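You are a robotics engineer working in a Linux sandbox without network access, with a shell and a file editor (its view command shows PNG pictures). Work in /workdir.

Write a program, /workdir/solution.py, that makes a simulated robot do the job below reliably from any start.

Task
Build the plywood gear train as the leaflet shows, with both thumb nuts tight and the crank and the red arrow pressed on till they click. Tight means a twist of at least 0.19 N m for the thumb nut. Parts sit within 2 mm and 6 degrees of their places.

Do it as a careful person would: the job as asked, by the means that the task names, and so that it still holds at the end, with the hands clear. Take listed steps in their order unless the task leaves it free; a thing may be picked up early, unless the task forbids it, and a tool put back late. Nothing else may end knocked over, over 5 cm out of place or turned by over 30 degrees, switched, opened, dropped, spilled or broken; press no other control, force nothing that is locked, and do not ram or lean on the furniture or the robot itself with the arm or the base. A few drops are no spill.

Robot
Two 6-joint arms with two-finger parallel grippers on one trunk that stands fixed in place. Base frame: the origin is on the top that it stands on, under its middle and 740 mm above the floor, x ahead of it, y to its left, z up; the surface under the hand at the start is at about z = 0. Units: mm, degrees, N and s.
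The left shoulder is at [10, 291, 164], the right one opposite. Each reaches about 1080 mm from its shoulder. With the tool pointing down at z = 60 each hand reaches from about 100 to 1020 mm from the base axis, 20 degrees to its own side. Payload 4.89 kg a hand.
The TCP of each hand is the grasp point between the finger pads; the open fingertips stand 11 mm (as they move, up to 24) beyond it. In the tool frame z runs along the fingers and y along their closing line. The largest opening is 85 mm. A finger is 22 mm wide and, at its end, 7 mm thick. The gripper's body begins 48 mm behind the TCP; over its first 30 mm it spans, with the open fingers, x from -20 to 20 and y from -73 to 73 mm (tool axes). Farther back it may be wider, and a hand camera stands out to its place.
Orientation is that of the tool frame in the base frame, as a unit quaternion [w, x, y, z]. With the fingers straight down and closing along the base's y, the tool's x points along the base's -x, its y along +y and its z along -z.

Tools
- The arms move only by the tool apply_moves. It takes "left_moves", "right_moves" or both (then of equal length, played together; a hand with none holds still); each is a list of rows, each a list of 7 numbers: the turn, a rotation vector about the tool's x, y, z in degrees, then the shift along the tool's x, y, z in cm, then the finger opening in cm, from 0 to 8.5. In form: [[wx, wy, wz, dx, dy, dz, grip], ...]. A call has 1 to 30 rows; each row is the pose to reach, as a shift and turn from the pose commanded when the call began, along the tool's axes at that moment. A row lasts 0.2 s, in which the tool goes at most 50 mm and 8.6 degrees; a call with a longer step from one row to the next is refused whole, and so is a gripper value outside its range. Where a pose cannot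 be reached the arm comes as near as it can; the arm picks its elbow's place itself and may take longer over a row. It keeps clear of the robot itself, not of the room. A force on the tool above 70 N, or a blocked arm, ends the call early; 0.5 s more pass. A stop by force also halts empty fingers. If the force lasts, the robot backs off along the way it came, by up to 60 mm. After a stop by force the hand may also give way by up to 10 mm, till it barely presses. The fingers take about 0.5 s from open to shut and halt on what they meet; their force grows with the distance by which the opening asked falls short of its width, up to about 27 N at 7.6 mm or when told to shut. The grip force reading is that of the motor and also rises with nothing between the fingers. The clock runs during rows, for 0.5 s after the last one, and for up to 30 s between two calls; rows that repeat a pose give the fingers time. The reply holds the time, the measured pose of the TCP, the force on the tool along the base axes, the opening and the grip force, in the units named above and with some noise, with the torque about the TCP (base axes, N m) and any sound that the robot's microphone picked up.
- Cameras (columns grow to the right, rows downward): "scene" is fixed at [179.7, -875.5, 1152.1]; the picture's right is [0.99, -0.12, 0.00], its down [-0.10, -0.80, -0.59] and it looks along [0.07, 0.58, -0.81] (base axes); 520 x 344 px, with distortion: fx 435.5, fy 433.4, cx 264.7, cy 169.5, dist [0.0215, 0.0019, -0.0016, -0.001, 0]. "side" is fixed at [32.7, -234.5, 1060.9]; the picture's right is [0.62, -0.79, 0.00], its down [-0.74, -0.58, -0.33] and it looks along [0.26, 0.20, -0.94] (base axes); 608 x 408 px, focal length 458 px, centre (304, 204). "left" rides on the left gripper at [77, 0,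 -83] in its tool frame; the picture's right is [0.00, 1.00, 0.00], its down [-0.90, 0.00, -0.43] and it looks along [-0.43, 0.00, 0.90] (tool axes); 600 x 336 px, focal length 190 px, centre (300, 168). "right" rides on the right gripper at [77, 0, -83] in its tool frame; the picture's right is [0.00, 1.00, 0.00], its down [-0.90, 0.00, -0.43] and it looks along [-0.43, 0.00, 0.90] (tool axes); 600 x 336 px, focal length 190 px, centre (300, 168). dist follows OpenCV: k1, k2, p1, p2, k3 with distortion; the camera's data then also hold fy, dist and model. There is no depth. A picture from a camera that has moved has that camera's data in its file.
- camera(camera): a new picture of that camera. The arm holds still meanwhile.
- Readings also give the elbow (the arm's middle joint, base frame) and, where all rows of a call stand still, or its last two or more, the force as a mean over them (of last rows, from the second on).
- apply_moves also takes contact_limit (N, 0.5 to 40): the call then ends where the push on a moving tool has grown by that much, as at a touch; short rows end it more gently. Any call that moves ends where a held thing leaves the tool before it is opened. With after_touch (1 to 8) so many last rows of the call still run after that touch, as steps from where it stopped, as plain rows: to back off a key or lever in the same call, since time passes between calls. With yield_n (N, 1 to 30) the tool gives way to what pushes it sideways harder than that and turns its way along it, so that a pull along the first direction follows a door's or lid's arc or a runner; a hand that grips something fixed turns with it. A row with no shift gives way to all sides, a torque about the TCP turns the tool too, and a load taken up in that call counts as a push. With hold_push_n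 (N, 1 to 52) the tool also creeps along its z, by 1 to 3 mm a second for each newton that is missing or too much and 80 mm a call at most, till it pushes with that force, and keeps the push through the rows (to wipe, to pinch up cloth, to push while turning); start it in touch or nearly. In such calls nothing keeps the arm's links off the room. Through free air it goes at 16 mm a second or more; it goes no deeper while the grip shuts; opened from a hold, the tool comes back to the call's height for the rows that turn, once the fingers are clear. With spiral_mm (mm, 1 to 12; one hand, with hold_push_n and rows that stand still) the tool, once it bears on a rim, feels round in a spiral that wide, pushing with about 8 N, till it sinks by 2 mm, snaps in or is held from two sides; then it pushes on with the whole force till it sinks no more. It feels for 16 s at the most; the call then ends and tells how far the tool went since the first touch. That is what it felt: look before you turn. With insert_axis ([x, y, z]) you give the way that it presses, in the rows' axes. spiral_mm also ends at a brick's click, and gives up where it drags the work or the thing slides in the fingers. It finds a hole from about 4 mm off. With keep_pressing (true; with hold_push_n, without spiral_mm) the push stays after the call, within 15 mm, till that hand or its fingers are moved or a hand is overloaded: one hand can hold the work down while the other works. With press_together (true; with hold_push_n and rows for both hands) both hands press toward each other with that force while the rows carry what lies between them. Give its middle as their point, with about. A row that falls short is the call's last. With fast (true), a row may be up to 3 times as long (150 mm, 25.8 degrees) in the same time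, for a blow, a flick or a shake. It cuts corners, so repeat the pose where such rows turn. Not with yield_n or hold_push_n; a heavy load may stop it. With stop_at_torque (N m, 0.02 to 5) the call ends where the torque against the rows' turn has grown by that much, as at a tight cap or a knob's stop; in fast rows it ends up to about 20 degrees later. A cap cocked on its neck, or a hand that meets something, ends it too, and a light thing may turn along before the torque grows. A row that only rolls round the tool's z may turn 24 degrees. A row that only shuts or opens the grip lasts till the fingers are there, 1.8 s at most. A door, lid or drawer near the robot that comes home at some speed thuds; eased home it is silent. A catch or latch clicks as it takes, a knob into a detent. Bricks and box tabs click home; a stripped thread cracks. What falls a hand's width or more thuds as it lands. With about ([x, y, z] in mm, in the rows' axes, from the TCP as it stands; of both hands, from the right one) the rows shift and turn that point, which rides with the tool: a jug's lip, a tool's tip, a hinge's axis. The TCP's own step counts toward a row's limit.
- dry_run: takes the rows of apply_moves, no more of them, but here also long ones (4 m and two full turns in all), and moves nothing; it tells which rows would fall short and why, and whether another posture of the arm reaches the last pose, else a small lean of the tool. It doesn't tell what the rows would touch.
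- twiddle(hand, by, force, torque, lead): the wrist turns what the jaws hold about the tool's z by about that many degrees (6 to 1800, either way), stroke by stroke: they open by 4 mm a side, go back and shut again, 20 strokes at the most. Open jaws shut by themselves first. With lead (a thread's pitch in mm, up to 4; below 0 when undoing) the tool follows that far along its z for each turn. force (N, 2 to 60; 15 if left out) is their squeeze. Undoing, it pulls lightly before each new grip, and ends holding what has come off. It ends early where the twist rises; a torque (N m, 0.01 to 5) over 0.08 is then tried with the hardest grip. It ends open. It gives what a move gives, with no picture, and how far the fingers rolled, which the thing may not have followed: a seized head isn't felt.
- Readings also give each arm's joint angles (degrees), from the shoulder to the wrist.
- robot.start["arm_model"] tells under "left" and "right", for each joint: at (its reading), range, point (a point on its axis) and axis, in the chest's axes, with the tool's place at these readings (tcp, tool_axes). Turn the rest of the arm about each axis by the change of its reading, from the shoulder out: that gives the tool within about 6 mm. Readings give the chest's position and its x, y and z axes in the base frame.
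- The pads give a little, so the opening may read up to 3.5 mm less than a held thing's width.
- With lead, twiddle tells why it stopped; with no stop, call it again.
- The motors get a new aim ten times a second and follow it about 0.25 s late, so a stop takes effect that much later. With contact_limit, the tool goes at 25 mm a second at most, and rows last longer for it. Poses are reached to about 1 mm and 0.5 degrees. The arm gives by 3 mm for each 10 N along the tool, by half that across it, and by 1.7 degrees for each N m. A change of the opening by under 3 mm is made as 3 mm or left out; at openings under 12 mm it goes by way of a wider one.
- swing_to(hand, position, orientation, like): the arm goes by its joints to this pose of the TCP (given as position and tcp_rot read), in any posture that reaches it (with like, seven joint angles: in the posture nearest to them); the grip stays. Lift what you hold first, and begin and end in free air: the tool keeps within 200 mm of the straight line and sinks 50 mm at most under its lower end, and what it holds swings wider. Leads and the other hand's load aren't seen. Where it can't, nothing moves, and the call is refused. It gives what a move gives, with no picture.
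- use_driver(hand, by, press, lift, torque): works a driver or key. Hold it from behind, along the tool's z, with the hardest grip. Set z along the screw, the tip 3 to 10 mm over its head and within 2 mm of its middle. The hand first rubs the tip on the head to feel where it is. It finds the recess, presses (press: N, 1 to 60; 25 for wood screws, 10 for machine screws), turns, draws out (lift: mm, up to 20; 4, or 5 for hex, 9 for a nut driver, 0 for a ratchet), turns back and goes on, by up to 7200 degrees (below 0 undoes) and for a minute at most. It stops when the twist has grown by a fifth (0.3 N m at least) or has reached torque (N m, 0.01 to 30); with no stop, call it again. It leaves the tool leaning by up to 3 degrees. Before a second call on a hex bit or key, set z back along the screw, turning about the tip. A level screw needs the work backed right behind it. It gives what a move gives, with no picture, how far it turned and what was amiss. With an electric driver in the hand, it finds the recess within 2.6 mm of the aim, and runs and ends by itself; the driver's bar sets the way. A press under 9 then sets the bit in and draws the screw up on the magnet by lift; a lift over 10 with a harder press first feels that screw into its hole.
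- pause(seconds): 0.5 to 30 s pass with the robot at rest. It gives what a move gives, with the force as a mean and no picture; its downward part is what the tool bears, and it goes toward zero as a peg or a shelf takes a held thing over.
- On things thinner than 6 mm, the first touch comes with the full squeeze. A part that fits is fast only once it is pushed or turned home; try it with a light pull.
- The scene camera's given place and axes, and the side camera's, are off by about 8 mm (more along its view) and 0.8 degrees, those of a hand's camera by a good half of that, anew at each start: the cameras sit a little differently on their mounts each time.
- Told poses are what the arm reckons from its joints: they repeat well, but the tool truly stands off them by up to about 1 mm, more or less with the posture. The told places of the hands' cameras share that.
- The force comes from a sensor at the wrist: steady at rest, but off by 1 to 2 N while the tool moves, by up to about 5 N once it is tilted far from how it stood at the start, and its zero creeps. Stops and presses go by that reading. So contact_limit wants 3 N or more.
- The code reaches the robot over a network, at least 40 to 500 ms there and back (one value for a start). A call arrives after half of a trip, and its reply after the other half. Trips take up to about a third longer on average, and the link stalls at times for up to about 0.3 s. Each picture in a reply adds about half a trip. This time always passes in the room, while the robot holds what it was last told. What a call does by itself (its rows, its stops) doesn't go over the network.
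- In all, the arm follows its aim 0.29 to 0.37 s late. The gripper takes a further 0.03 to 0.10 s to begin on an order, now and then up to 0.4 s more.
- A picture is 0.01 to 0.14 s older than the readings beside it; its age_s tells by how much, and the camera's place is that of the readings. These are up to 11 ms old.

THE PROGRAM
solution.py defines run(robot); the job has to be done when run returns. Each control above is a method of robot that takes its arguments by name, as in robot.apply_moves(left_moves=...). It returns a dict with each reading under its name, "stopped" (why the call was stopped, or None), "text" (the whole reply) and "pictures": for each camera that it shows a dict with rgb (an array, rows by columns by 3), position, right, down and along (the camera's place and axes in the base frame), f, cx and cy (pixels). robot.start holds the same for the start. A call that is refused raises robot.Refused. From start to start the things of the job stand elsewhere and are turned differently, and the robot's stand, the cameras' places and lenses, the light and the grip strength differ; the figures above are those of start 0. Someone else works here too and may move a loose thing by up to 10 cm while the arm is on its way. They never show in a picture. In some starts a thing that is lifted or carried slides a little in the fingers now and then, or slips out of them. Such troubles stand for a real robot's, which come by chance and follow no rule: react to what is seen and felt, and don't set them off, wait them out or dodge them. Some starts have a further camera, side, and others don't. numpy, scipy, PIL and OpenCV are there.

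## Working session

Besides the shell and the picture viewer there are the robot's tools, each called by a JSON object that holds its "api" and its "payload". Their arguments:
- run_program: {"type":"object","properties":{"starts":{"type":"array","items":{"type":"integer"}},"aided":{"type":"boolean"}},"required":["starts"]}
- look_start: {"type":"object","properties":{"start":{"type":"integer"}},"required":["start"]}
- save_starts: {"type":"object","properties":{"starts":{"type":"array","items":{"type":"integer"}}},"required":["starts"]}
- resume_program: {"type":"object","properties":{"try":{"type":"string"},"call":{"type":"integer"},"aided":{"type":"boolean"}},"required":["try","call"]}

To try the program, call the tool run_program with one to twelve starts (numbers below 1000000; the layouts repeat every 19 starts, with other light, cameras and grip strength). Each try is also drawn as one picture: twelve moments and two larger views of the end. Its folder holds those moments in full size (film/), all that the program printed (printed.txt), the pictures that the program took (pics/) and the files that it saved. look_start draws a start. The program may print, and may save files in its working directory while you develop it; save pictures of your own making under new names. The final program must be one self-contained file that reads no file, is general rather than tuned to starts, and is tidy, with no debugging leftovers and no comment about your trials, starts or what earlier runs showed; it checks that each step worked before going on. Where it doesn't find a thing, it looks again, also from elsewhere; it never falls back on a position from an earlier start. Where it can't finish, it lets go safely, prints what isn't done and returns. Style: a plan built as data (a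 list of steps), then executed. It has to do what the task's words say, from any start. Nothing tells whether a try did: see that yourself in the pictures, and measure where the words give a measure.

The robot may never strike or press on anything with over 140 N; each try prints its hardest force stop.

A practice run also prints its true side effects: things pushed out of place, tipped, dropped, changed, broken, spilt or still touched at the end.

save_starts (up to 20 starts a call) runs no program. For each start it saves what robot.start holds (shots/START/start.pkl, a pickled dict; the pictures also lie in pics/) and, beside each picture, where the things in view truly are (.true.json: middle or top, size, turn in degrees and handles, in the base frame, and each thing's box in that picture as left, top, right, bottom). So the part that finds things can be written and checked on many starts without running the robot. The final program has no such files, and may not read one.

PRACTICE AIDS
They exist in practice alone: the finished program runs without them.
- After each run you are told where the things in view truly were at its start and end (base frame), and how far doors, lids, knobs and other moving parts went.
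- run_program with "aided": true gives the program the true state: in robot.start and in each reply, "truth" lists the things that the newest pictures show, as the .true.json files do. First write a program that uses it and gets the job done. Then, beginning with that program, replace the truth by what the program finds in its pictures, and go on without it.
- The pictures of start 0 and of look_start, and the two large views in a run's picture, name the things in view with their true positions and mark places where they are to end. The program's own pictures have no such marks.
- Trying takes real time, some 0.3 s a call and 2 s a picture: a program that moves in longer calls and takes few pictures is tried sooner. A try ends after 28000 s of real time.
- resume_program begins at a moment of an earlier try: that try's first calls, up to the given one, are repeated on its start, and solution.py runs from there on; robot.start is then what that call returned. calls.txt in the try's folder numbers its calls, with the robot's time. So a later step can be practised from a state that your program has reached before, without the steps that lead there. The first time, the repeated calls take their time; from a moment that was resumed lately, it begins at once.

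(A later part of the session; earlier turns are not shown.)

{"api": "run_program", "payload": {"starts": [240,265,270,271,272,273,274,275,276,277,279,280], "aided": true}}

```text
start 240: the program ran to its end; ended at 2198 s after 916 calls; force stops 0; side effects: none; picture: runs/039_start240/film.png
truly, at the start (base frame, mm): gear train base middle [321.0, -31.0, 37.0], turned -154.0 degrees; drive pinion middle [382.0, 398.0, 34.0], turned -96.0 degrees; double gear middle [354.0, 194.0, 24.0], turned -6.0 degrees; double gear middle [232.0, 387.0, 17.0], turned -113.0 degrees; output gear middle [258.0, 170.0, 41.0], turned -78.0 degrees; short spacer middle [404.0, 270.0, 5.0], turned 23.0 degrees; tall spacer middle [298.0, 275.0, 25.0], turned 8.0 degrees; pillar sleeve middle [431.0, -357.0, 18.0], turned 148.0 degrees; pillar sleeve middle [334.0, -377.0, 34.0], turned 76.0 degrees; bridge plate middle [374.0, -380.0, 28.0], turned -92.0 degrees; thumb nut middle [211.0, -426.0, 12.0], turned 62.0 degrees; thumb nut middle [220.0, -185.0, 6.0], turned -50.0 degrees; crank middle [277.0, -365.0, 27.0], turned 18.0 degrees; arrow middle [440.0, -204.0, 6.0], turned 118.0 degrees; gear train leaflet middle [602.0, -36.0, 133.0], turned -85.0 degrees; bridge parts board middle [312.0, -378.0, 13.0], turned -92.0 degrees
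truly, at the end (base frame, mm): gear train base middle [319.0, -32.0, 37.0], turned -154.0 degrees; drive pinion middle [377.0, -4.0, 56.0], turned 26.0 degrees; double gear middle [338.0, -22.0, 30.0], turned -154.0 degrees; double gear middle [301.0, -41.0, 39.0], turned 27.0 degrees; output gear middle [262.0, -60.0, 65.0], turned -156.0 degrees; tall spacer middle [262.0, -60.0, 31.0], turned -20.0 degrees; pillar sleeve middle [420.0, 18.0, 38.0], turned 174.0 degrees; pillar sleeve middle [219.0, -82.0, 38.0], turned 69.0 degrees; bridge plate middle [319.0, -32.0, 59.0], turned 26.0 degrees; thumb nut middle [219.0, -81.0, 68.0], turned 10.0 degrees; thumb nut middle [420.0, 17.0, 68.0], turned -30.0 degrees; crank middle [372.0, 7.0, 91.0], turned -154.0 degrees; arrow middle [257.0, -50.0, 86.0], turned -153.0 degrees; bridge parts board middle [312.0, -378.0, 13.0], turned -92.0 degrees; gear parts board middle [302.0, 247.0, 8.0], turned -85.0 degrees
['step 12 '] ['#447 the thumb nut is no longer where it was', '#523 the thumb nut is no longer where it was', '#608 the thumb nut is no longer where it was', '#695 neither hand could take the thumb nut where it lay', '#708 neither hand could take the thumb nut where it lay', '#721 neither hand could take the thumb nut where it lay', '#734 neither hand could take the thumb nut where it lay'] ['The gear train is built.', 'END clock 2197.6 cpu 286 MB 344']

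start 265: the program ran to its end; ended at 1244 s after 525 calls; force stops 0; side effects: none; picture: runs/039_start265/film.png
truly, at the start (base frame, mm): gear train base middle [287.0, -57.0, 37.0], turned 67.0 degrees; drive pinion middle [461.0, 188.0, 34.0], turned -166.0 degrees; double gear middle [364.0, 250.0, 24.0], turned -77.0 degrees; double gear middle [235.0, 144.0, 24.0], turned 111.0 degrees; output gear middle [368.0, 160.0, 41.0], turned -90.0 degrees; short spacer middle [433.0, 107.0, 5.0], turned -31.0 degrees; tall spacer middle [273.0, 292.0, 25.0], turned 105.0 degrees; pillar sleeve middle [467.0, -356.0, 18.0], turned -105.0 degrees; pillar sleeve middle [336.0, -303.0, 34.0], turned -87.0 degrees; bridge plate middle [398.0, -352.0, 28.0], turned -87.0 degrees; thumb nut middle [183.0, -270.0, 6.0], turned -165.0 degrees; thumb nut middle [208.0, -391.0, 6.0], turned -168.0 degrees; crank middle [331.0, -354.0, 27.0], turned 104.0 degrees; arrow middle [289.0, -553.0, 6.0], turned -15.0 degrees; gear train leaflet middle [614.0, -39.0, 133.0], turned -90.0 degrees; gear parts board middle [320.0, 240.0, 8.0], turned -90.0 degrees
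truly, at the end (base frame, mm): gear train base middle [285.0, -57.0, 37.0], turned 67.0 degrees; drive pinion middle [260.0, -116.0, 56.0], turned -114.0 degrees; double gear middle [293.0, -37.0, 39.0], turned -110.0 degrees; double gear middle [276.0, -77.0, 30.0], turned -115.0 degrees; output gear middle [310.0, 2.0, 65.0], turned 67.0 degrees; short spacer middle [293.0, -37.0, 27.0], turned 91.0 degrees; tall spacer middle [310.0, 2.0, 31.0], turned 7.0 degrees; pillar sleeve middle [329.0, 46.0, 38.0], turned -45.0 degrees; pillar sleeve middle [241.0, -160.0, 38.0], turned 92.0 degrees; bridge plate middle [284.0, -57.0, 59.0], turned 67.0 degrees; thumb nut middle [241.0, -160.0, 68.0], turned -137.0 degrees; thumb nut middle [329.0, 46.0, 68.0], turned -68.0 degrees; crank middle [271.0, -120.0, 91.0], turned 66.0 degrees; arrow middle [320.0, -2.0, 86.0], turned 67.0 degrees; gear parts board middle [320.0, 240.0, 8.0], turned -90.0 degrees; bridge parts board middle [337.0, -356.0, 13.0], turned -87.0 degrees
['step 12 '] [] ['The gear train is built.', 'END clock 1243.5 cpu 60 MB 351']

start 270: the program ran to its end; ended at 1431 s after 623 calls; force stops 0; side effects: none; picture: runs/039_start270/film.png
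truly, at the start (base frame, mm): gear train base middle [327.0, 146.0, 37.0], turned -92.0 degrees; drive pinion middle [445.0, 550.0, 34.0], turned -106.0 degrees; double gear middle [355.0, 445.0, 24.0], turned -74.0 degrees; double gear middle [221.0, 175.0, 8.0], turned -43.0 degrees; output gear middle [224.0, 547.0, 41.0], turned 128.0 degrees; short spacer middle [311.0, 519.0, 21.0], turned 174.0 degrees; tall spacer middle [290.0, 469.0, 25.0], turned -49.0 degrees; pillar sleeve middle [426.0, -81.0, 18.0], turned -149.0 degrees; pillar sleeve middle [290.0, -97.0, 34.0], turned 27.0 degrees; bridge plate middle [368.0, -152.0, 28.0], turned -91.0 degrees; thumb nut middle [322.0, -327.0, 6.0], turned -65.0 degrees; thumb nut middle [200.0, -172.0, 6.0], turned 50.0 degrees; crank middle [291.0, -163.0, 27.0], turned -103.0 degrees; arrow middle [206.0, -59.0, 6.0], turned 163.0 degrees; gear parts board middle [312.0, 433.0, 8.0], turned -87.0 degrees; gear train leaflet middle [589.0, 197.0, 133.0], turned -94.0 degrees
truly, at the end (base frame, mm): gear train base middle [324.0, 146.0, 37.0], turned -92.0 degrees; drive pinion middle [326.0, 210.0, 56.0], turned -94.0 degrees; double gear middle [323.0, 125.0, 39.0], turned -89.0 degrees; double gear middle [324.0, 167.0, 30.0], turned -94.0 degrees; output gear middle [321.0, 82.0, 65.0], turned -92.0 degrees; short spacer middle [323.0, 125.0, 27.0], turned 81.0 degrees; tall spacer middle [321.0, 82.0, 31.0], turned -71.0 degrees; pillar sleeve middle [328.0, 258.0, 38.0], turned 170.0 degrees; pillar sleeve middle [319.0, 34.0, 38.0], turned 18.0 degrees; bridge plate middle [324.0, 145.0, 59.0], turned -92.0 degrees; thumb nut middle [319.0, 34.0, 68.0], turned 8.0 degrees; thumb nut middle [328.0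, 258.0, 68.0], turned -30.0 degrees; crank middle [314.0, 210.0, 91.0], turned -94.0 degrees; arrow middle [310.0, 82.0, 86.0], turned -92.0 degrees; gear parts board middle [312.0, 433.0, 8.0], turned -87.0 degrees; bridge parts board middle [306.0, -151.0, 13.0], turned -91.0 degrees
['step 12 '] ['#96 the short spacer slipped out of the fingers', '#269 the pillar sleeve slipped out of the fingers', '#505 neither hand could take the arrow where it lay'] ['The gear train is built.', 'END clock 1430.8 cpu 70 MB 358']

start 271: the program ran to its end; ended at 2523 s after 993 calls; force stops 0; side effects: none; picture: runs/039_start271/film.png
truly, at the start (base frame, mm): gear train base middle [274.0, 168.0, 37.0], turned 178.0 degrees; drive pinion middle [412.0, 645.0, 11.0], turned 2.0 degrees; double gear middle [370.0, 404.0, 24.0], turned 135.0 degrees; double gear middle [197.0, 46.0, 8.0], turned -176.0 degrees; output gear middle [219.0, 280.0, 25.0], turned 0.0 degrees; short spacer middle [481.0, 464.0, 5.0], turned -89.0 degrees; tall spacer middle [282.0, 415.0, 25.0], turned 93.0 degrees; pillar sleeve middle [195.0, -55.0, 18.0], turned 145.0 degrees; pillar sleeve middle [315.0, -141.0, 34.0], turned -168.0 degrees; bridge plate middle [390.0, -181.0, 28.0], turned -92.0 degrees; thumb nut middle [291.0, 17.0, 6.0], turned -115.0 degrees; thumb nut middle [395.0, 32.0, 6.0], turned 175.0 degrees; crank middle [297.0, -214.0, 27.0], turned -62.0 degrees; arrow middle [250.0, -122.0, 22.0], turned 27.0 degrees; gear train leaflet middle [598.0, 115.0, 133.0], turned -90.0 degrees; bridge parts board middle [328.0, -179.0, 13.0], turned -92.0 degrees
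truly, at the end (base frame, mm): gear train base middle [238.0, 183.0, 37.0], turned 175.0 degrees; drive pinion middle [302.0, 177.0, 56.0], turned -6.0 degrees; double gear middle [217.0, 185.0, 39.0], turned 177.0 degrees; double gear middle [259.0, 182.0, 30.0], turned 172.0 degrees; output gear middle [174.0, 190.0, 65.0], turned 173.0 degrees; short spacer middle [217.0, 185.0, 27.0], turned 150.0 degrees; tall spacer middle [174.0, 190.0, 31.0], turned 81.0 degrees; pillar sleeve middle [349.0, 173.0, 38.0], turned 64.0 degrees; pillar sleeve middle [126.0, 194.0, 38.0], turned 154.0 degrees; bridge plate middle [238.0, 183.0, 59.0], turned 174.0 degrees; thumb nut middle [126.0, 194.0, 68.0], turned 132.0 degrees; thumb nut middle [349.0, 173.0, 68.0], turned -164.0 degrees; crank middle [303.0, 189.0, 91.0], turned 174.0 degrees; arrow middle [175.0, 201.0, 86.0], turned 174.0 degrees; gear parts board middle [326.0, 453.0, 8.0], turned -89.0 degrees; bridge parts board middle [328.0, -179.0, 13.0], turned -92.0 degrees
['step 12 '] ['#90 the short spacer slipped out of the fingers', '#167 the tall spacer slipped out of the fingers', '#169 the left hand met something on its way', '#188 the base is not to be seen in its place', '#333 the double gear slipped out of the fingers', '#371 the double gear slipped out of the fingers', '#498 there is no clear way for the bridge plate', '#522 there is no clear way for the bridge plate', '#648 neither hand could take the thumb nut where it lay'] ['The gear train is built.', 'END clock 2522.9 cpu 112 MB 342']

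start 272: the program ran to its end; ended at 1510 s after 673 calls; force stops 0; side effects: none; picture: runs/039_start272/film.png
truly, at the start (base frame, mm): gear train base middle [275.0, -51.0, 37.0], turned -81.0 degrees; drive pinion middle [361.0, 422.0, 11.0], turned 1.0 degrees; double gear middle [360.0, 249.0, 24.0], turned -79.0 degrees; double gear middle [465.0, 253.0, 8.0], turned 20.0 degrees; output gear middle [427.0, 150.0, 34.0], turned -84.0 degrees; short spacer middle [243.0, 356.0, 21.0], turned -72.0 degrees; tall spacer middle [296.0, 290.0, 25.0], turned -154.0 degrees; pillar sleeve middle [167.0, 62.0, 18.0], turned 119.0 degrees; pillar sleeve middle [297.0, -331.0, 34.0], turned -88.0 degrees; bridge plate middle [359.0, -380.0, 28.0], turned -88.0 degrees; thumb nut middle [250.0, -536.0, 6.0], turned -86.0 degrees; thumb nut middle [166.0, -253.0, 6.0], turned 64.0 degrees; crank middle [294.0, -389.0, 27.0], turned -88.0 degrees; arrow middle [163.0, -157.0, 6.0], turned -155.0 degrees; gear train leaflet middle [618.0, -100.0, 133.0], turned -90.0 degrees; bridge parts board middle [297.0, -383.0, 13.0], turned -88.0 degrees
truly, at the end (base frame, mm): gear train base middle [273.0, -52.0, 37.0], turned -81.0 degrees; drive pinion middle [263.0, 11.0, 56.0], turned -81.0 degrees; double gear middle [270.0, -31.0, 30.0], turned 99.0 degrees; double gear middle [277.0, -73.0, 39.0], turned 98.0 degrees; output gear middle [283.0, -115.0, 65.0], turned -82.0 degrees; short spacer middle [277.0, -73.0, 27.0], turned 9.0 degrees; tall spacer middle [283.0, -115.0, 31.0], turned 46.0 degrees; pillar sleeve middle [256.0, 59.0, 38.0], turned -118.0 degrees; pillar sleeve middle [291.0, -163.0, 38.0], turned -103.0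 degrees; bridge plate middle [273.0, -52.0, 59.0], turned -81.0 degrees; thumb nut middle [291.0, -162.0, 68.0], turned -96.0 degrees; thumb nut middle [256.0, 59.0, 68.0], turned 117.0 degrees; crank middle [251.0, 10.0, 91.0], turned -81.0 degrees; arrow middle [272.0, -117.0, 86.0], turned -81.0 degrees; bridge parts board middle [297.0, -383.0, 13.0], turned -88.0 degrees; gear parts board middle [316.0, 241.0, 8.0], turned -92.0 degrees
['step 12 '] ['#145 the drive pinion slipped out of the fingers', '#343 neither hand could take the pillar sleeve where it lay', '#551 the arrow slipped out of the fingers'] ['The gear train is built.', 'END clock 1510.3 cpu 75 MB 361']

start 273: the program ran to its end; ended at 1687 s after 730 calls; force stops 0; side effects: none; picture: runs/039_start273/film.png
truly, at the start (base frame, mm): gear train base middle [292.0, 3.0, 37.0], turned -84.0 degrees; drive pinion middle [187.0, 475.0, 34.0], turned -76.0 degrees; double gear middle [305.0, 341.0, 24.0], turned 14.0 degrees; double gear middle [172.0, -63.0, 8.0], turned 125.0 degrees; output gear middle [160.0, 363.0, 35.0], turned 28.0 degrees; short spacer middle [129.0, 297.0, 5.0], turned -76.0 degrees; tall spacer middle [243.0, 339.0, 25.0], turned 49.0 degrees; pillar sleeve middle [149.0, -298.0, 18.0], turned -29.0 degrees; pillar sleeve middle [288.0, -276.0, 34.0], turned 45.0 degrees; bridge plate middle [332.0, -305.0, 28.0], turned -90.0 degrees; thumb nut middle [391.0, -186.0, 6.0], turned 52.0 degrees; thumb nut middle [239.0, -430.0, 22.0], turned -173.0 degrees; crank middle [234.0, -320.0, 27.0], turned 179.0 degrees; arrow middle [149.0, -348.0, 6.0], turned -161.0 degrees; gear train leaflet middle [561.0, -44.0, 133.0], turned -90.0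 degrees; gear parts board middle [270.0, 290.0, 8.0], turned -90.0 degrees
truly, at the end (base frame, mm): gear train base middle [290.0, 2.0, 37.0], turned -85.0 degrees; drive pinion middle [284.0, 65.0, 56.0], turned -85.0 degrees; double gear middle [292.0, -19.0, 39.0], turned -84.0 degrees; double gear middle [288.0, 23.0, 30.0], turned 95.0 degrees; output gear middle [295.0, -62.0, 65.0], turned -86.0 degrees; tall spacer middle [295.0, -62.0, 31.0], turned 175.0 degrees; pillar sleeve middle [299.0, -110.0, 38.0], turned 30.0 degrees; pillar sleeve middle [280.0, 113.0, 38.0], turned 42.0 degrees; bridge plate middle [290.0, 2.0, 59.0], turned 95.0 degrees; thumb nut middle [280.0, 113.0, 68.0], turned -99.0 degrees; thumb nut middle [299.0, -110.0, 68.0], turned 48.0 degrees; crank middle [272.0, 64.0, 91.0], turned -85.0 degrees; arrow middle [284.0, -63.0, 86.0], turned -85.0 degrees; gear parts board middle [270.0, 290.0, 8.0], turned -90.0 degrees; bridge parts board middle [270.0, -305.0, 13.0], turned -90.0 degrees
['step 12 '] ['#155 the drive pinion slipped out of the fingers', '#342 the fingers did not close on the pillar sleeve as they sh', '#451 neither hand could take the thumb nut where it lay', '#639 the crank slipped out of the fingers'] ['The gear train is built.', 'END clock 1686.9 cpu 73 MB 344']

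start 274: the program ran to its end; ended at 1373 s after 632 calls; force stops 0; side effects: none; picture: runs/039_start274/film.png
truly, at the start (base frame, mm): gear train base middle [330.0, -49.0, 37.0], turned -45.0 degrees; drive pinion middle [386.0, 360.0, 50.0], turned -77.0 degrees; double gear middle [367.0, 217.0, 24.0], turned -4.0 degrees; double gear middle [177.0, 278.0, 8.0], turned 61.0 degrees; output gear middle [180.0, 135.0, 25.0], turned -31.0 degrees; short spacer middle [210.0, 385.0, 5.0], turned -171.0 degrees; tall spacer middle [291.0, 264.0, 25.0], turned 134.0 degrees; pillar sleeve middle [171.0, -259.0, 18.0], turned 120.0 degrees; pillar sleeve middle [307.0, -331.0, 34.0], turned 137.0 degrees; bridge plate middle [403.0, -356.0, 28.0], turned -96.0 degrees; thumb nut middle [267.0, -217.0, 22.0], turned 41.0 degrees; thumb nut middle [475.0, -369.0, 6.0], turned -3.0 degrees; crank middle [308.0, -381.0, 27.0], turned -66.0 degrees; arrow middle [299.0, -501.0, 6.0], turned 55.0 degrees; gear train leaflet middle [574.0, -11.0, 133.0], turned -91.0 degrees; gear parts board middle [320.0, 240.0, 8.0], turned -90.0 degrees
truly, at the end (base frame, mm): gear train base middle [328.0, -52.0, 37.0], turned -45.0 degrees; drive pinion middle [283.0, -6.0, 56.0], turned 132.0 degrees; double gear middle [313.0, -37.0, 30.0], turned -41.0 degrees; double gear middle [343.0, -66.0, 39.0], turned -45.0 degrees; output gear middle [373.0, -97.0, 65.0], turned -47.0 degrees; tall spacer middle [373.0, -97.0, 31.0], turned 71.0 degrees; pillar sleeve middle [248.0, 28.0, 38.0], turned -82.0 degrees; pillar sleeve middle [407.0, -131.0, 38.0], turned -122.0 degrees; bridge plate middle [328.0, -52.0, 59.0], turned -45.0 degrees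; thumb nut middle [248.0, 27.0, 68.0], turned -56.0 degrees; thumb nut middle [407.0, -131.0, 68.0], turned -43.0 degrees; crank middle [274.0, -15.0, 91.0], turned -47.0 degrees; gear parts board middle [320.0, 240.0, 8.0], turned -90.0 degrees; bridge parts board middle [342.0, -349.0, 13.0], turned -96.0 degrees
['step 12 '] ['#162 the fingers did not close on the double gear as they shou', '#269 the pillar sleeve slipped out of the fingers', '#302 neither hand could take the pillar sleeve where it lay', '#370 the thumb nut slipped out of the fingers', '#489 the arrow slipped out of the fingers'] ['The gear train is built.', 'END clock 1373.1 cpu 71 MB 345']

start 275: the program ran to its end; ended at 1687 s after 674 calls; force stops 0; side effects: none; picture: runs/039_start275/film.png
truly, at the start (base frame, mm): gear train base middle [314.0, 50.0, 37.0], turned 76.0 degrees; drive pinion middle [277.0, 507.0, 34.0], turned -142.0 degrees; double gear middle [364.0, 350.0, 24.0], turned -77.0 degrees; double gear middle [174.0, 185.0, 8.0], turned -52.0 degrees; output gear middle [197.0, 415.0, 33.0], turned -161.0 degrees; short spacer middle [394.0, 280.0, 21.0], turned 55.0 degrees; tall spacer middle [300.0, 371.0, 25.0], turned 155.0 degrees; pillar sleeve middle [442.0, -191.0, 18.0], turned -38.0 degrees; pillar sleeve middle [322.0, -203.0, 34.0], turned -90.0 degrees; bridge plate middle [382.0, -255.0, 28.0], turned -90.0 degrees; thumb nut middle [261.0, -424.0, 6.0], turned 79.0 degrees; thumb nut middle [198.0, -206.0, 6.0], turned 91.0 degrees; crank middle [290.0, -291.0, 27.0], turned -60.0 degrees; arrow middle [172.0, -90.0, 6.0], turned 88.0 degrees; gear train leaflet middle [608.0, 17.0, 133.0], turned -90.0 degrees; bridge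 parts board middle [320.0, -255.0, 13.0], turned -90.0 degrees
truly, at the end (base frame, mm): gear train base middle [312.0, 50.0, 37.0], turned 76.0 degrees; drive pinion middle [297.0, -12.0, 56.0], turned 76.0 degrees; double gear middle [317.0, 70.0, 39.0], turned 75.0 degrees; double gear middle [307.0, 29.0, 30.0], turned 77.0 degrees; output gear middle [328.0, 111.0, 65.0], turned 74.0 degrees; short spacer middle [317.0, 70.0, 27.0], turned 95.0 degrees; tall spacer middle [328.0, 111.0, 31.0], turned -173.0 degrees; pillar sleeve middle [340.0, 158.0, 38.0], turned 42.0 degrees; pillar sleeve middle [285.0, -59.0, 38.0], turned -162.0 degrees; bridge plate middle [312.0, 49.0, 59.0], turned -104.0 degrees; thumb nut middle [340.0, 158.0, 68.0], turned 105.0 degrees; thumb nut middle [285.0, -59.0, 68.0], turned 137.0 degrees; crank middle [309.0, -15.0, 91.0], turned 76.0 degrees; arrow middle [338.0, 109.0, 86.0], turned 76.0 degrees; gear parts board middle [320.0, 340.0, 8.0], turned -90.0 degrees; bridge parts board middle [320.0, -255.0, 13.0], turned -90.0 degrees
['step 12 '] ['#224 the output gear slipped out of the fingers', '#325 the pillar sleeve slipped out of the fingers', '#510 neither hand could take the thumb nut where it lay'] ['The gear train is built.', 'END clock 1686.6 cpu 87 MB 351']

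start 276: the program ran to its end; ended at 1464 s after 666 calls; force stops 0; side effects: none; picture: runs/039_start276/film.png
truly, at the start (base frame, mm): gear train base middle [295.0, 71.0, 37.0], turned 33.0 degrees; drive pinion middle [334.0, 234.0, 50.0], turned 69.0 degrees; double gear middle [355.0, 390.0, 24.0], turned -108.0 degrees; double gear middle [168.0, 274.0, 8.0], turned -83.0 degrees; output gear middle [415.0, 252.0, 41.0], turned -64.0 degrees; short spacer middle [196.0, 411.0, 5.0], turned 129.0 degrees; tall spacer middle [311.0, 325.0, 25.0], turned -128.0 degrees; pillar sleeve middle [337.0, -389.0, 34.0], turned 17.0 degrees; pillar sleeve middle [287.0, -227.0, 34.0], turned -83.0 degrees; bridge plate middle [392.0, -270.0, 28.0], turned -89.0 degrees; thumb nut middle [198.0, -139.0, 6.0], turned 92.0 degrees; thumb nut middle [370.0, -86.0, 6.0], turned 36.0 degrees; crank middle [300.0, -308.0, 27.0], turned -59.0 degrees; arrow middle [277.0, -181.0, 22.0], turned 106.0 degrees; gear train leaflet middle [585.0, 99.0, 133.0], turned -85.0 degrees; bridge parts board middle [330.0, -271.0, 13.0], turned -89.0 degrees
truly, at the end (base frame, mm): gear train base middle [295.0, 69.0, 37.0], turned 33.0 degrees; drive pinion middle [242.0, 34.0, 56.0], turned 34.0 degrees; double gear middle [313.0, 81.0, 39.0], turned -146.0 degrees; double gear middle [278.0, 57.0, 30.0], turned -146.0 degrees; output gear middle [349.0, 105.0, 65.0], turned 31.0 degrees; short spacer middle [313.0, 81.0, 27.0], turned 116.0 degrees; tall spacer middle [349.0, 104.0, 31.0], turned -171.0 degrees; pillar sleeve middle [389.0, 131.0, 38.0], turned -78.0 degrees; pillar sleeve middle [202.0, 8.0, 38.0], turned 9.0 degrees; bridge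 plate middle [295.0, 69.0, 59.0], turned 33.0 degrees; thumb nut middle [202.0, 8.0, 68.0], turned 158.0 degrees; thumb nut middle [389.0, 131.0, 68.0], turned -58.0 degrees; crank middle [249.0, 24.0, 91.0], turned 34.0 degrees; arrow middle [355.0, 95.0, 86.0], turned 33.0 degrees; gear parts board middle [342.0, 338.0, 8.0], turned -91.0 degrees; bridge parts board middle [333.0, -271.0, 13.0], turned -90.0 degrees
['step 12 '] ['#92 the short spacer slipped out of the fingers', '#169 the drive pinion slipped out of the fingers', '#270 the fingers did not close on the double gear as they shou', '#297 the double gear slipped out of the fingers', '#553 neither hand could take the arrow where it lay'] ['The gear train is built.', 'END clock 1463.9 cpu 74 MB 350']

start 277: the program ran to its end; ended at 1596 s after 626 calls; force stops 0; side effects: none; picture: runs/039_start277/film.png
truly, at the start (base frame, mm): gear train base middle [268.0, 55.0, 37.0], turned -168.0 degrees; drive pinion middle [413.0, 375.0, 34.0], turned 12.0 degrees; double gear middle [319.0, 384.0, 24.0], turned -79.0 degrees; double gear middle [315.0, 521.0, 17.0], turned -118.0 degrees; output gear middle [388.0, 303.0, 33.0], turned 87.0 degrees; short spacer middle [326.0, 192.0, 5.0], turned -10.0 degrees; tall spacer middle [229.0, 400.0, 25.0], turned -92.0 degrees; pillar sleeve middle [364.0, -77.0, 18.0], turned -53.0 degrees; pillar sleeve middle [295.0, -269.0, 34.0], turned -170.0 degrees; bridge plate middle [332.0, -255.0, 28.0], turned -90.0 degrees; thumb nut middle [396.0, -307.0, 6.0], turned 40.0 degrees; thumb nut middle [410.0, -208.0, 6.0], turned 75.0 degrees; crank middle [246.0, -231.0, 27.0], turned -160.0 degrees; arrow middle [153.0, -221.0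, 6.0], turned -151.0 degrees; gear train leaflet middle [523.0, 86.0, 133.0], turned -90.0 degrees; gear parts board middle [274.0, 376.0, 8.0], turned -92.0 degrees
truly, at the end (base frame, mm): gear train base middle [269.0, 53.0, 37.0], turned -168.0 degrees; drive pinion middle [331.0, 66.0, 56.0], turned -167.0 degrees; double gear middle [290.0, 57.0, 30.0], turned 12.0 degrees; double gear middle [248.0, 48.0, 39.0], turned -169.0 degrees; output gear middle [206.0, 39.0, 65.0], turned -169.0 degrees; short spacer middle [248.0, 48.0, 27.0], turned -175.0 degrees; tall spacer middle [206.0, 40.0, 31.0], turned -118.0 degrees; pillar sleeve middle [378.0, 76.0, 38.0], turned -11.0 degrees; pillar sleeve middle [159.0, 30.0, 38.0], turned 21.0 degrees; bridge plate middle [268.0, 53.0, 59.0], turned -168.0 degrees; thumb nut middle [159.0, 30.0, 68.0], turned -119.0 degrees; thumb nut middle [378.0, 76.0, 68.0], turned 116.0 degrees; crank middle [328.0, 78.0, 91.0], turned -167.0 degrees; arrow middle [204.0, 50.0, 86.0], turned -167.0 degrees; gear parts board middle [274.0, 376.0, 8.0], turned -92.0 degrees; bridge parts board middle [270.0, -255.0, 13.0], turned -90.0 degrees
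['step 12 '] ['#260 neither hand could take the pillar sleeve where it lay', '#276 the pillar sleeve slipped out of the fingers', '#326 the pillar sleeve slipped out of the fingers'] ['The gear train is built.', 'END clock 1595.8 cpu 65 MB 350']

start 279: the program ran to its end; ended at 1474 s after 657 calls; force stops 0; side effects: none; picture: runs/039_start279/film.png
truly, at the start (base frame, mm): gear train base middle [320.0, 95.0, 37.0], turned -90.0 degrees; drive pinion middle [438.0, 544.0, 34.0], turned -117.0 degrees; double gear middle [364.0, 400.0, 24.0], turned -77.0 degrees; double gear middle [351.0, 558.0, 8.0], turned 98.0 degrees; output gear middle [210.0, 215.0, 25.0], turned -138.0 degrees; short spacer middle [397.0, 297.0, 21.0], turned 27.0 degrees; tall spacer middle [275.0, 387.0, 25.0], turned -88.0 degrees; pillar sleeve middle [250.0, -189.0, 34.0], turned 131.0 degrees; pillar sleeve middle [309.0, -146.0, 34.0], turned -87.0 degrees; bridge plate middle [372.0, -194.0, 28.0], turned -87.0 degrees; thumb nut middle [283.0, -390.0, 6.0], turned -24.0 degrees; thumb nut middle [183.0, -160.0, 6.0], turned -156.0 degrees; crank middle [282.0, -236.0, 27.0], turned -57.0 degrees; arrow middle [414.0, -10.0, 6.0], turned -80.0 degrees; gear train leaflet middle [581.0, 140.0, 133.0], turned -89.0 degrees; bridge parts board middle [310.0, -198.0, 13.0], turned -87.0 degrees
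truly, at the end (base frame, mm): gear train base middle [316.0, 94.0, 37.0], turned -90.0 degrees; drive pinion middle [316.0, 158.0, 56.0], turned -93.0 degrees; double gear middle [316.0, 116.0, 30.0], turned -86.0 degrees; double gear middle [316.0, 73.0, 39.0], turned 88.0 degrees; output gear middle [316.0, 31.0, 65.0], turned -90.0 degrees; short spacer middle [316.0, 73.0, 27.0], turned -30.0 degrees; tall spacer middle [316.0, 31.0, 31.0], turned -125.0 degrees; pillar sleeve middle [317.0, -18.0, 38.0], turned -20.0 degrees; pillar sleeve middle [315.0, 206.0, 38.0], turned 116.0 degrees; bridge plate middle [316.0, 94.0, 59.0], turned -90.0 degrees; thumb nut middle [317.0, -18.0, 68.0], turned 89.0 degrees; thumb nut middle [315.0, 206.0, 68.0], turned 20.0 degrees; crank middle [304.0, 159.0, 91.0], turned -92.0 degrees; arrow middle [305.0, 31.0, 86.0], turned -89.0 degrees; gear parts board middle [320.0, 390.0, 8.0], turned -90.0 degrees; bridge parts board middle [310.0, -198.0, 13.0], turned -87.0 degrees
['step 12 '] ['#90 the short spacer slipped out of the fingers', '#486 neither hand could take the arrow where it lay', '#515 the arrow slipped out of the fingers'] ['The gear train is built.', 'END clock 1473.6 cpu 79 MB 350']

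start 280: the program ran to its end; ended at 1823 s after 910 calls; force stops 0; side effects: none; picture: runs/039_start280/film.png
truly, at the start (base frame, mm): gear train base middle [281.0, -86.0, 37.0], turned -6.0 degrees; drive pinion middle [478.0, 236.0, 34.0], turned 170.0 degrees; double gear middle [308.0, 198.0, 24.0], turned 85.0 degrees; double gear middle [186.0, 55.0, 8.0], turned 53.0 degrees; output gear middle [153.0, 324.0, 25.0], turned 159.0 degrees; short spacer middle [222.0, 242.0, 21.0], turned 112.0 degrees; tall spacer middle [272.0, 286.0, 25.0], turned -161.0 degrees; pillar sleeve middle [448.0, -435.0, 18.0], turned -55.0 degrees; pillar sleeve middle [325.0, -316.0, 34.0], turned 6.0 degrees; bridge plate middle [368.0, -323.0, 28.0], turned -92.0 degrees; thumb nut middle [445.0, -267.0, 6.0], turned -138.0 degrees; thumb nut middle [190.0, -242.0, 6.0], turned 148.0 degrees; crank middle [274.0, -355.0, 27.0], turned -62.0 degrees; arrow middle [243.0, -441.0, 22.0], turned 103.0 degrees; gear train leaflet middle [601.0, -94.0, 133.0], turned -91.0 degrees; bridge parts board middle [306.0, -320.0, 13.0], turned -92.0 degrees
truly, at the end (base frame, mm): gear train base middle [280.0, -88.0, 37.0], turned -6.0 degrees; drive pinion middle [216.0, -82.0, 56.0], turned 174.0 degrees; double gear middle [301.0, -90.0, 39.0], turned 175.0 degrees; double gear middle [258.0, -86.0, 30.0], turned 174.0 degrees; output gear middle [343.0, -94.0, 65.0], turned -6.0 degrees; short spacer middle [301.0, -90.0, 27.0], turned 145.0 degrees; tall spacer middle [343.0, -95.0, 31.0], turned -162.0 degrees; pillar sleeve middle [391.0, -99.0, 38.0], turned -29.0 degrees; pillar sleeve middle [168.0, -77.0, 38.0], turned -28.0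 degrees; bridge plate middle [279.0, -88.0, 59.0], turned 174.0 degrees; thumb nut middle [168.0, -77.0, 68.0], turned -52.0 degrees; thumb nut middle [696.0, -379.0, 6.0], turned 102.0 degrees; crank middle [274.0, -355.0, 27.0], turned -62.0 degrees; arrow middle [243.0, -441.0, 22.0], turned 103.0 degrees; gear parts board middle [308.0, 259.0, 8.0], turned -73.0 degrees; bridge parts board middle [306.0, -320.0, 13.0], turned -92.0 degrees
['step 10 '] ['#270 the fingers did not close on the pillar sleeve as they sh', '#342 neither hand could take the thumb nut where it lay', '#435 the thumb nut slipped out of the fingers', '#448 the thumb nut is no longer where it was', '#519 the thumb nut is no longer where it was', '#591 the thumb nut is no longer where it was', '#675 the thumb nut is no longer where it was', '#746 the thumb nut is no longer where it was', '#824 the thumb nut is no longer where it was'] ['Stopped, because the thumb nut tight on the second post went', 'END clock 1823.4 cpu 262 MB 354']
```

```bash
cd /workdir; for s in 270 271 272 273 274 275 276 277 279 280; do grep -A14 "FORCED DRAG" runs/039_start$s/log.txt | grep "FORCED\|dragged\|hold_pu" | cut -c1-230; sed -n '/FORCED DRAG/,$p' runs/039_start$s/log.txt | grep -m1 "^ spot" | cut -c1-150; done
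```

```text
FORCED DRAG arrow [206.5  -58.83   6.  ]
  #503 1182s  r12 hold_pu=6.0 p[178.9 -69.5  35.8]  w0.0 
 dragged to [181.5  -58.83   6.  ]
 spot 522 0.82 arrow c[181.51 -58.89   6.  ] yaw 162.6 tilt 0.0 ~err[ 0.5  0.1 -0. ] yaw 163 tilt 0
FORCED DRAG thumb nut [291.27  16.78   6.  ]
  #646 1587s  l12 hold_pu=6.0 p[316.3  16.5  36.1]  w0.0 
 dragged to [316.27  16.78   6.  ]
 spot 652 0.67 thumb nut c[315.39  16.96   6.  ] yaw 172.5 tilt 0.0 ~err[ 0.4 -0.   0. ] yaw -115 tilt 0
FORCED DRAG pillar sleeve [ 297.   -330.76   34.  ]
  #341 635s  r12 hold_pu=6.0 p[ 309.7 -309.    77.4]  w0.0 
 dragged to [ 309.5 -309.1   34. ]
 spot 346 0.92 pillar sleeve c[ 306.78 -306.33   26.31] yaw 161.9 tilt 91.1 ~err[0.8 0.7 2.3] yaw -21 tilt 90
FORCED DRAG thumb nut [ 391.96 -186.2     6.  ]
  #449 837s  r12 hold_pu=6.0 p[ 417.3 -185.8   36.2] F[-1.8  1.5  5. ] T[-0.09  0.13  0.  ] w0.0 hardest press of base, trunk or arm so far: 73 N | stops so far: 1
 dragged to [ 416.96 -186.2     6.  ]
 spot 455 0.62 thumb nut c[ 415.73 -185.93    9.02] yaw -134.6 tilt 21.2 ~err[0.7 0.1 3. ] yaw 52 tilt 0
FORCED DRAG pillar sleeve [ 306.29 -330.97   34.01]
  #300 536s  r12 hold_pu=6.0 p[ 331.  -331.3   75.5]  w0.0 
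 dragged to [ 331.29 -330.97   34.01]
 spot 305 0.98 pillar sleeve c[ 330.38 -330.78   34.01] yaw -55.0 tilt 180.0 ~err[-0.6  0.2  0. ] yaw 137 tilt 0
FORCED DRAG thumb nut [ 261.26 -424.04    6.  ]
 dragged to [ 261.26 -424.04    6.  ]
 spot 514 0.83 thumb nut c[ 261.31 -424.25    6.  ] yaw 80.1 tilt 0.0 ~err[ 0.3 -0.3 -0. ] yaw 79 tilt 0
FORCED DRAG arrow [ 277.75 -180.82   22.  ]
  #551 1261s  r12 hold_pu=6.0 p[ 291.4 -183.9   52. ]  w0.0 
 dragged to [ 302.75 -180.82   22.  ]
 spot 568 0.75 arrow c[ 299.14 -180.1    22.  ] yaw 106.5 tilt 0.0 ~err[ 0.1 -0.1  0. ] yaw 106 tilt 0
FORCED DRAG pillar sleeve [363.68 -76.73  18.  ]
  #258 571s  r12 hold_pu=6.0 p[388.6 -77.1  59.7]  w0.0 
 dragged to [388.68 -76.73  18.  ]
 spot 264 0.70 pillar sleeve c[388.68 -76.77  18.  ] yaw -75.0 tilt 180.0 ~err[-0.3  0.2  0. ] yaw -53 tilt 0
FORCED DRAG arrow [414.03 -10.25   6.  ]
  #484 1138s  r12 hold_pu=6.0 p[450.   -7.7  35.8]  w0.0 
 dragged to [439.03 -10.25   6.  ]
 spot 503 0.79 arrow c[439.02 -10.19   6.  ] yaw -79.6 tilt 0.0 ~err[ 0.  -0.2 -0. ] yaw -80 tilt 0
FORCED DRAG thumb nut [ 190.03 -242.08    6.  ]
 dragged to [ 190.03 -242.08    6.  ]
 spot 346 0.74 thumb nut c[ 189.77 -242.21    6.  ] yaw 39.9 tilt 180.0 ~err[-0.2 -0.2 -0. ] yaw 148 tilt 180
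```

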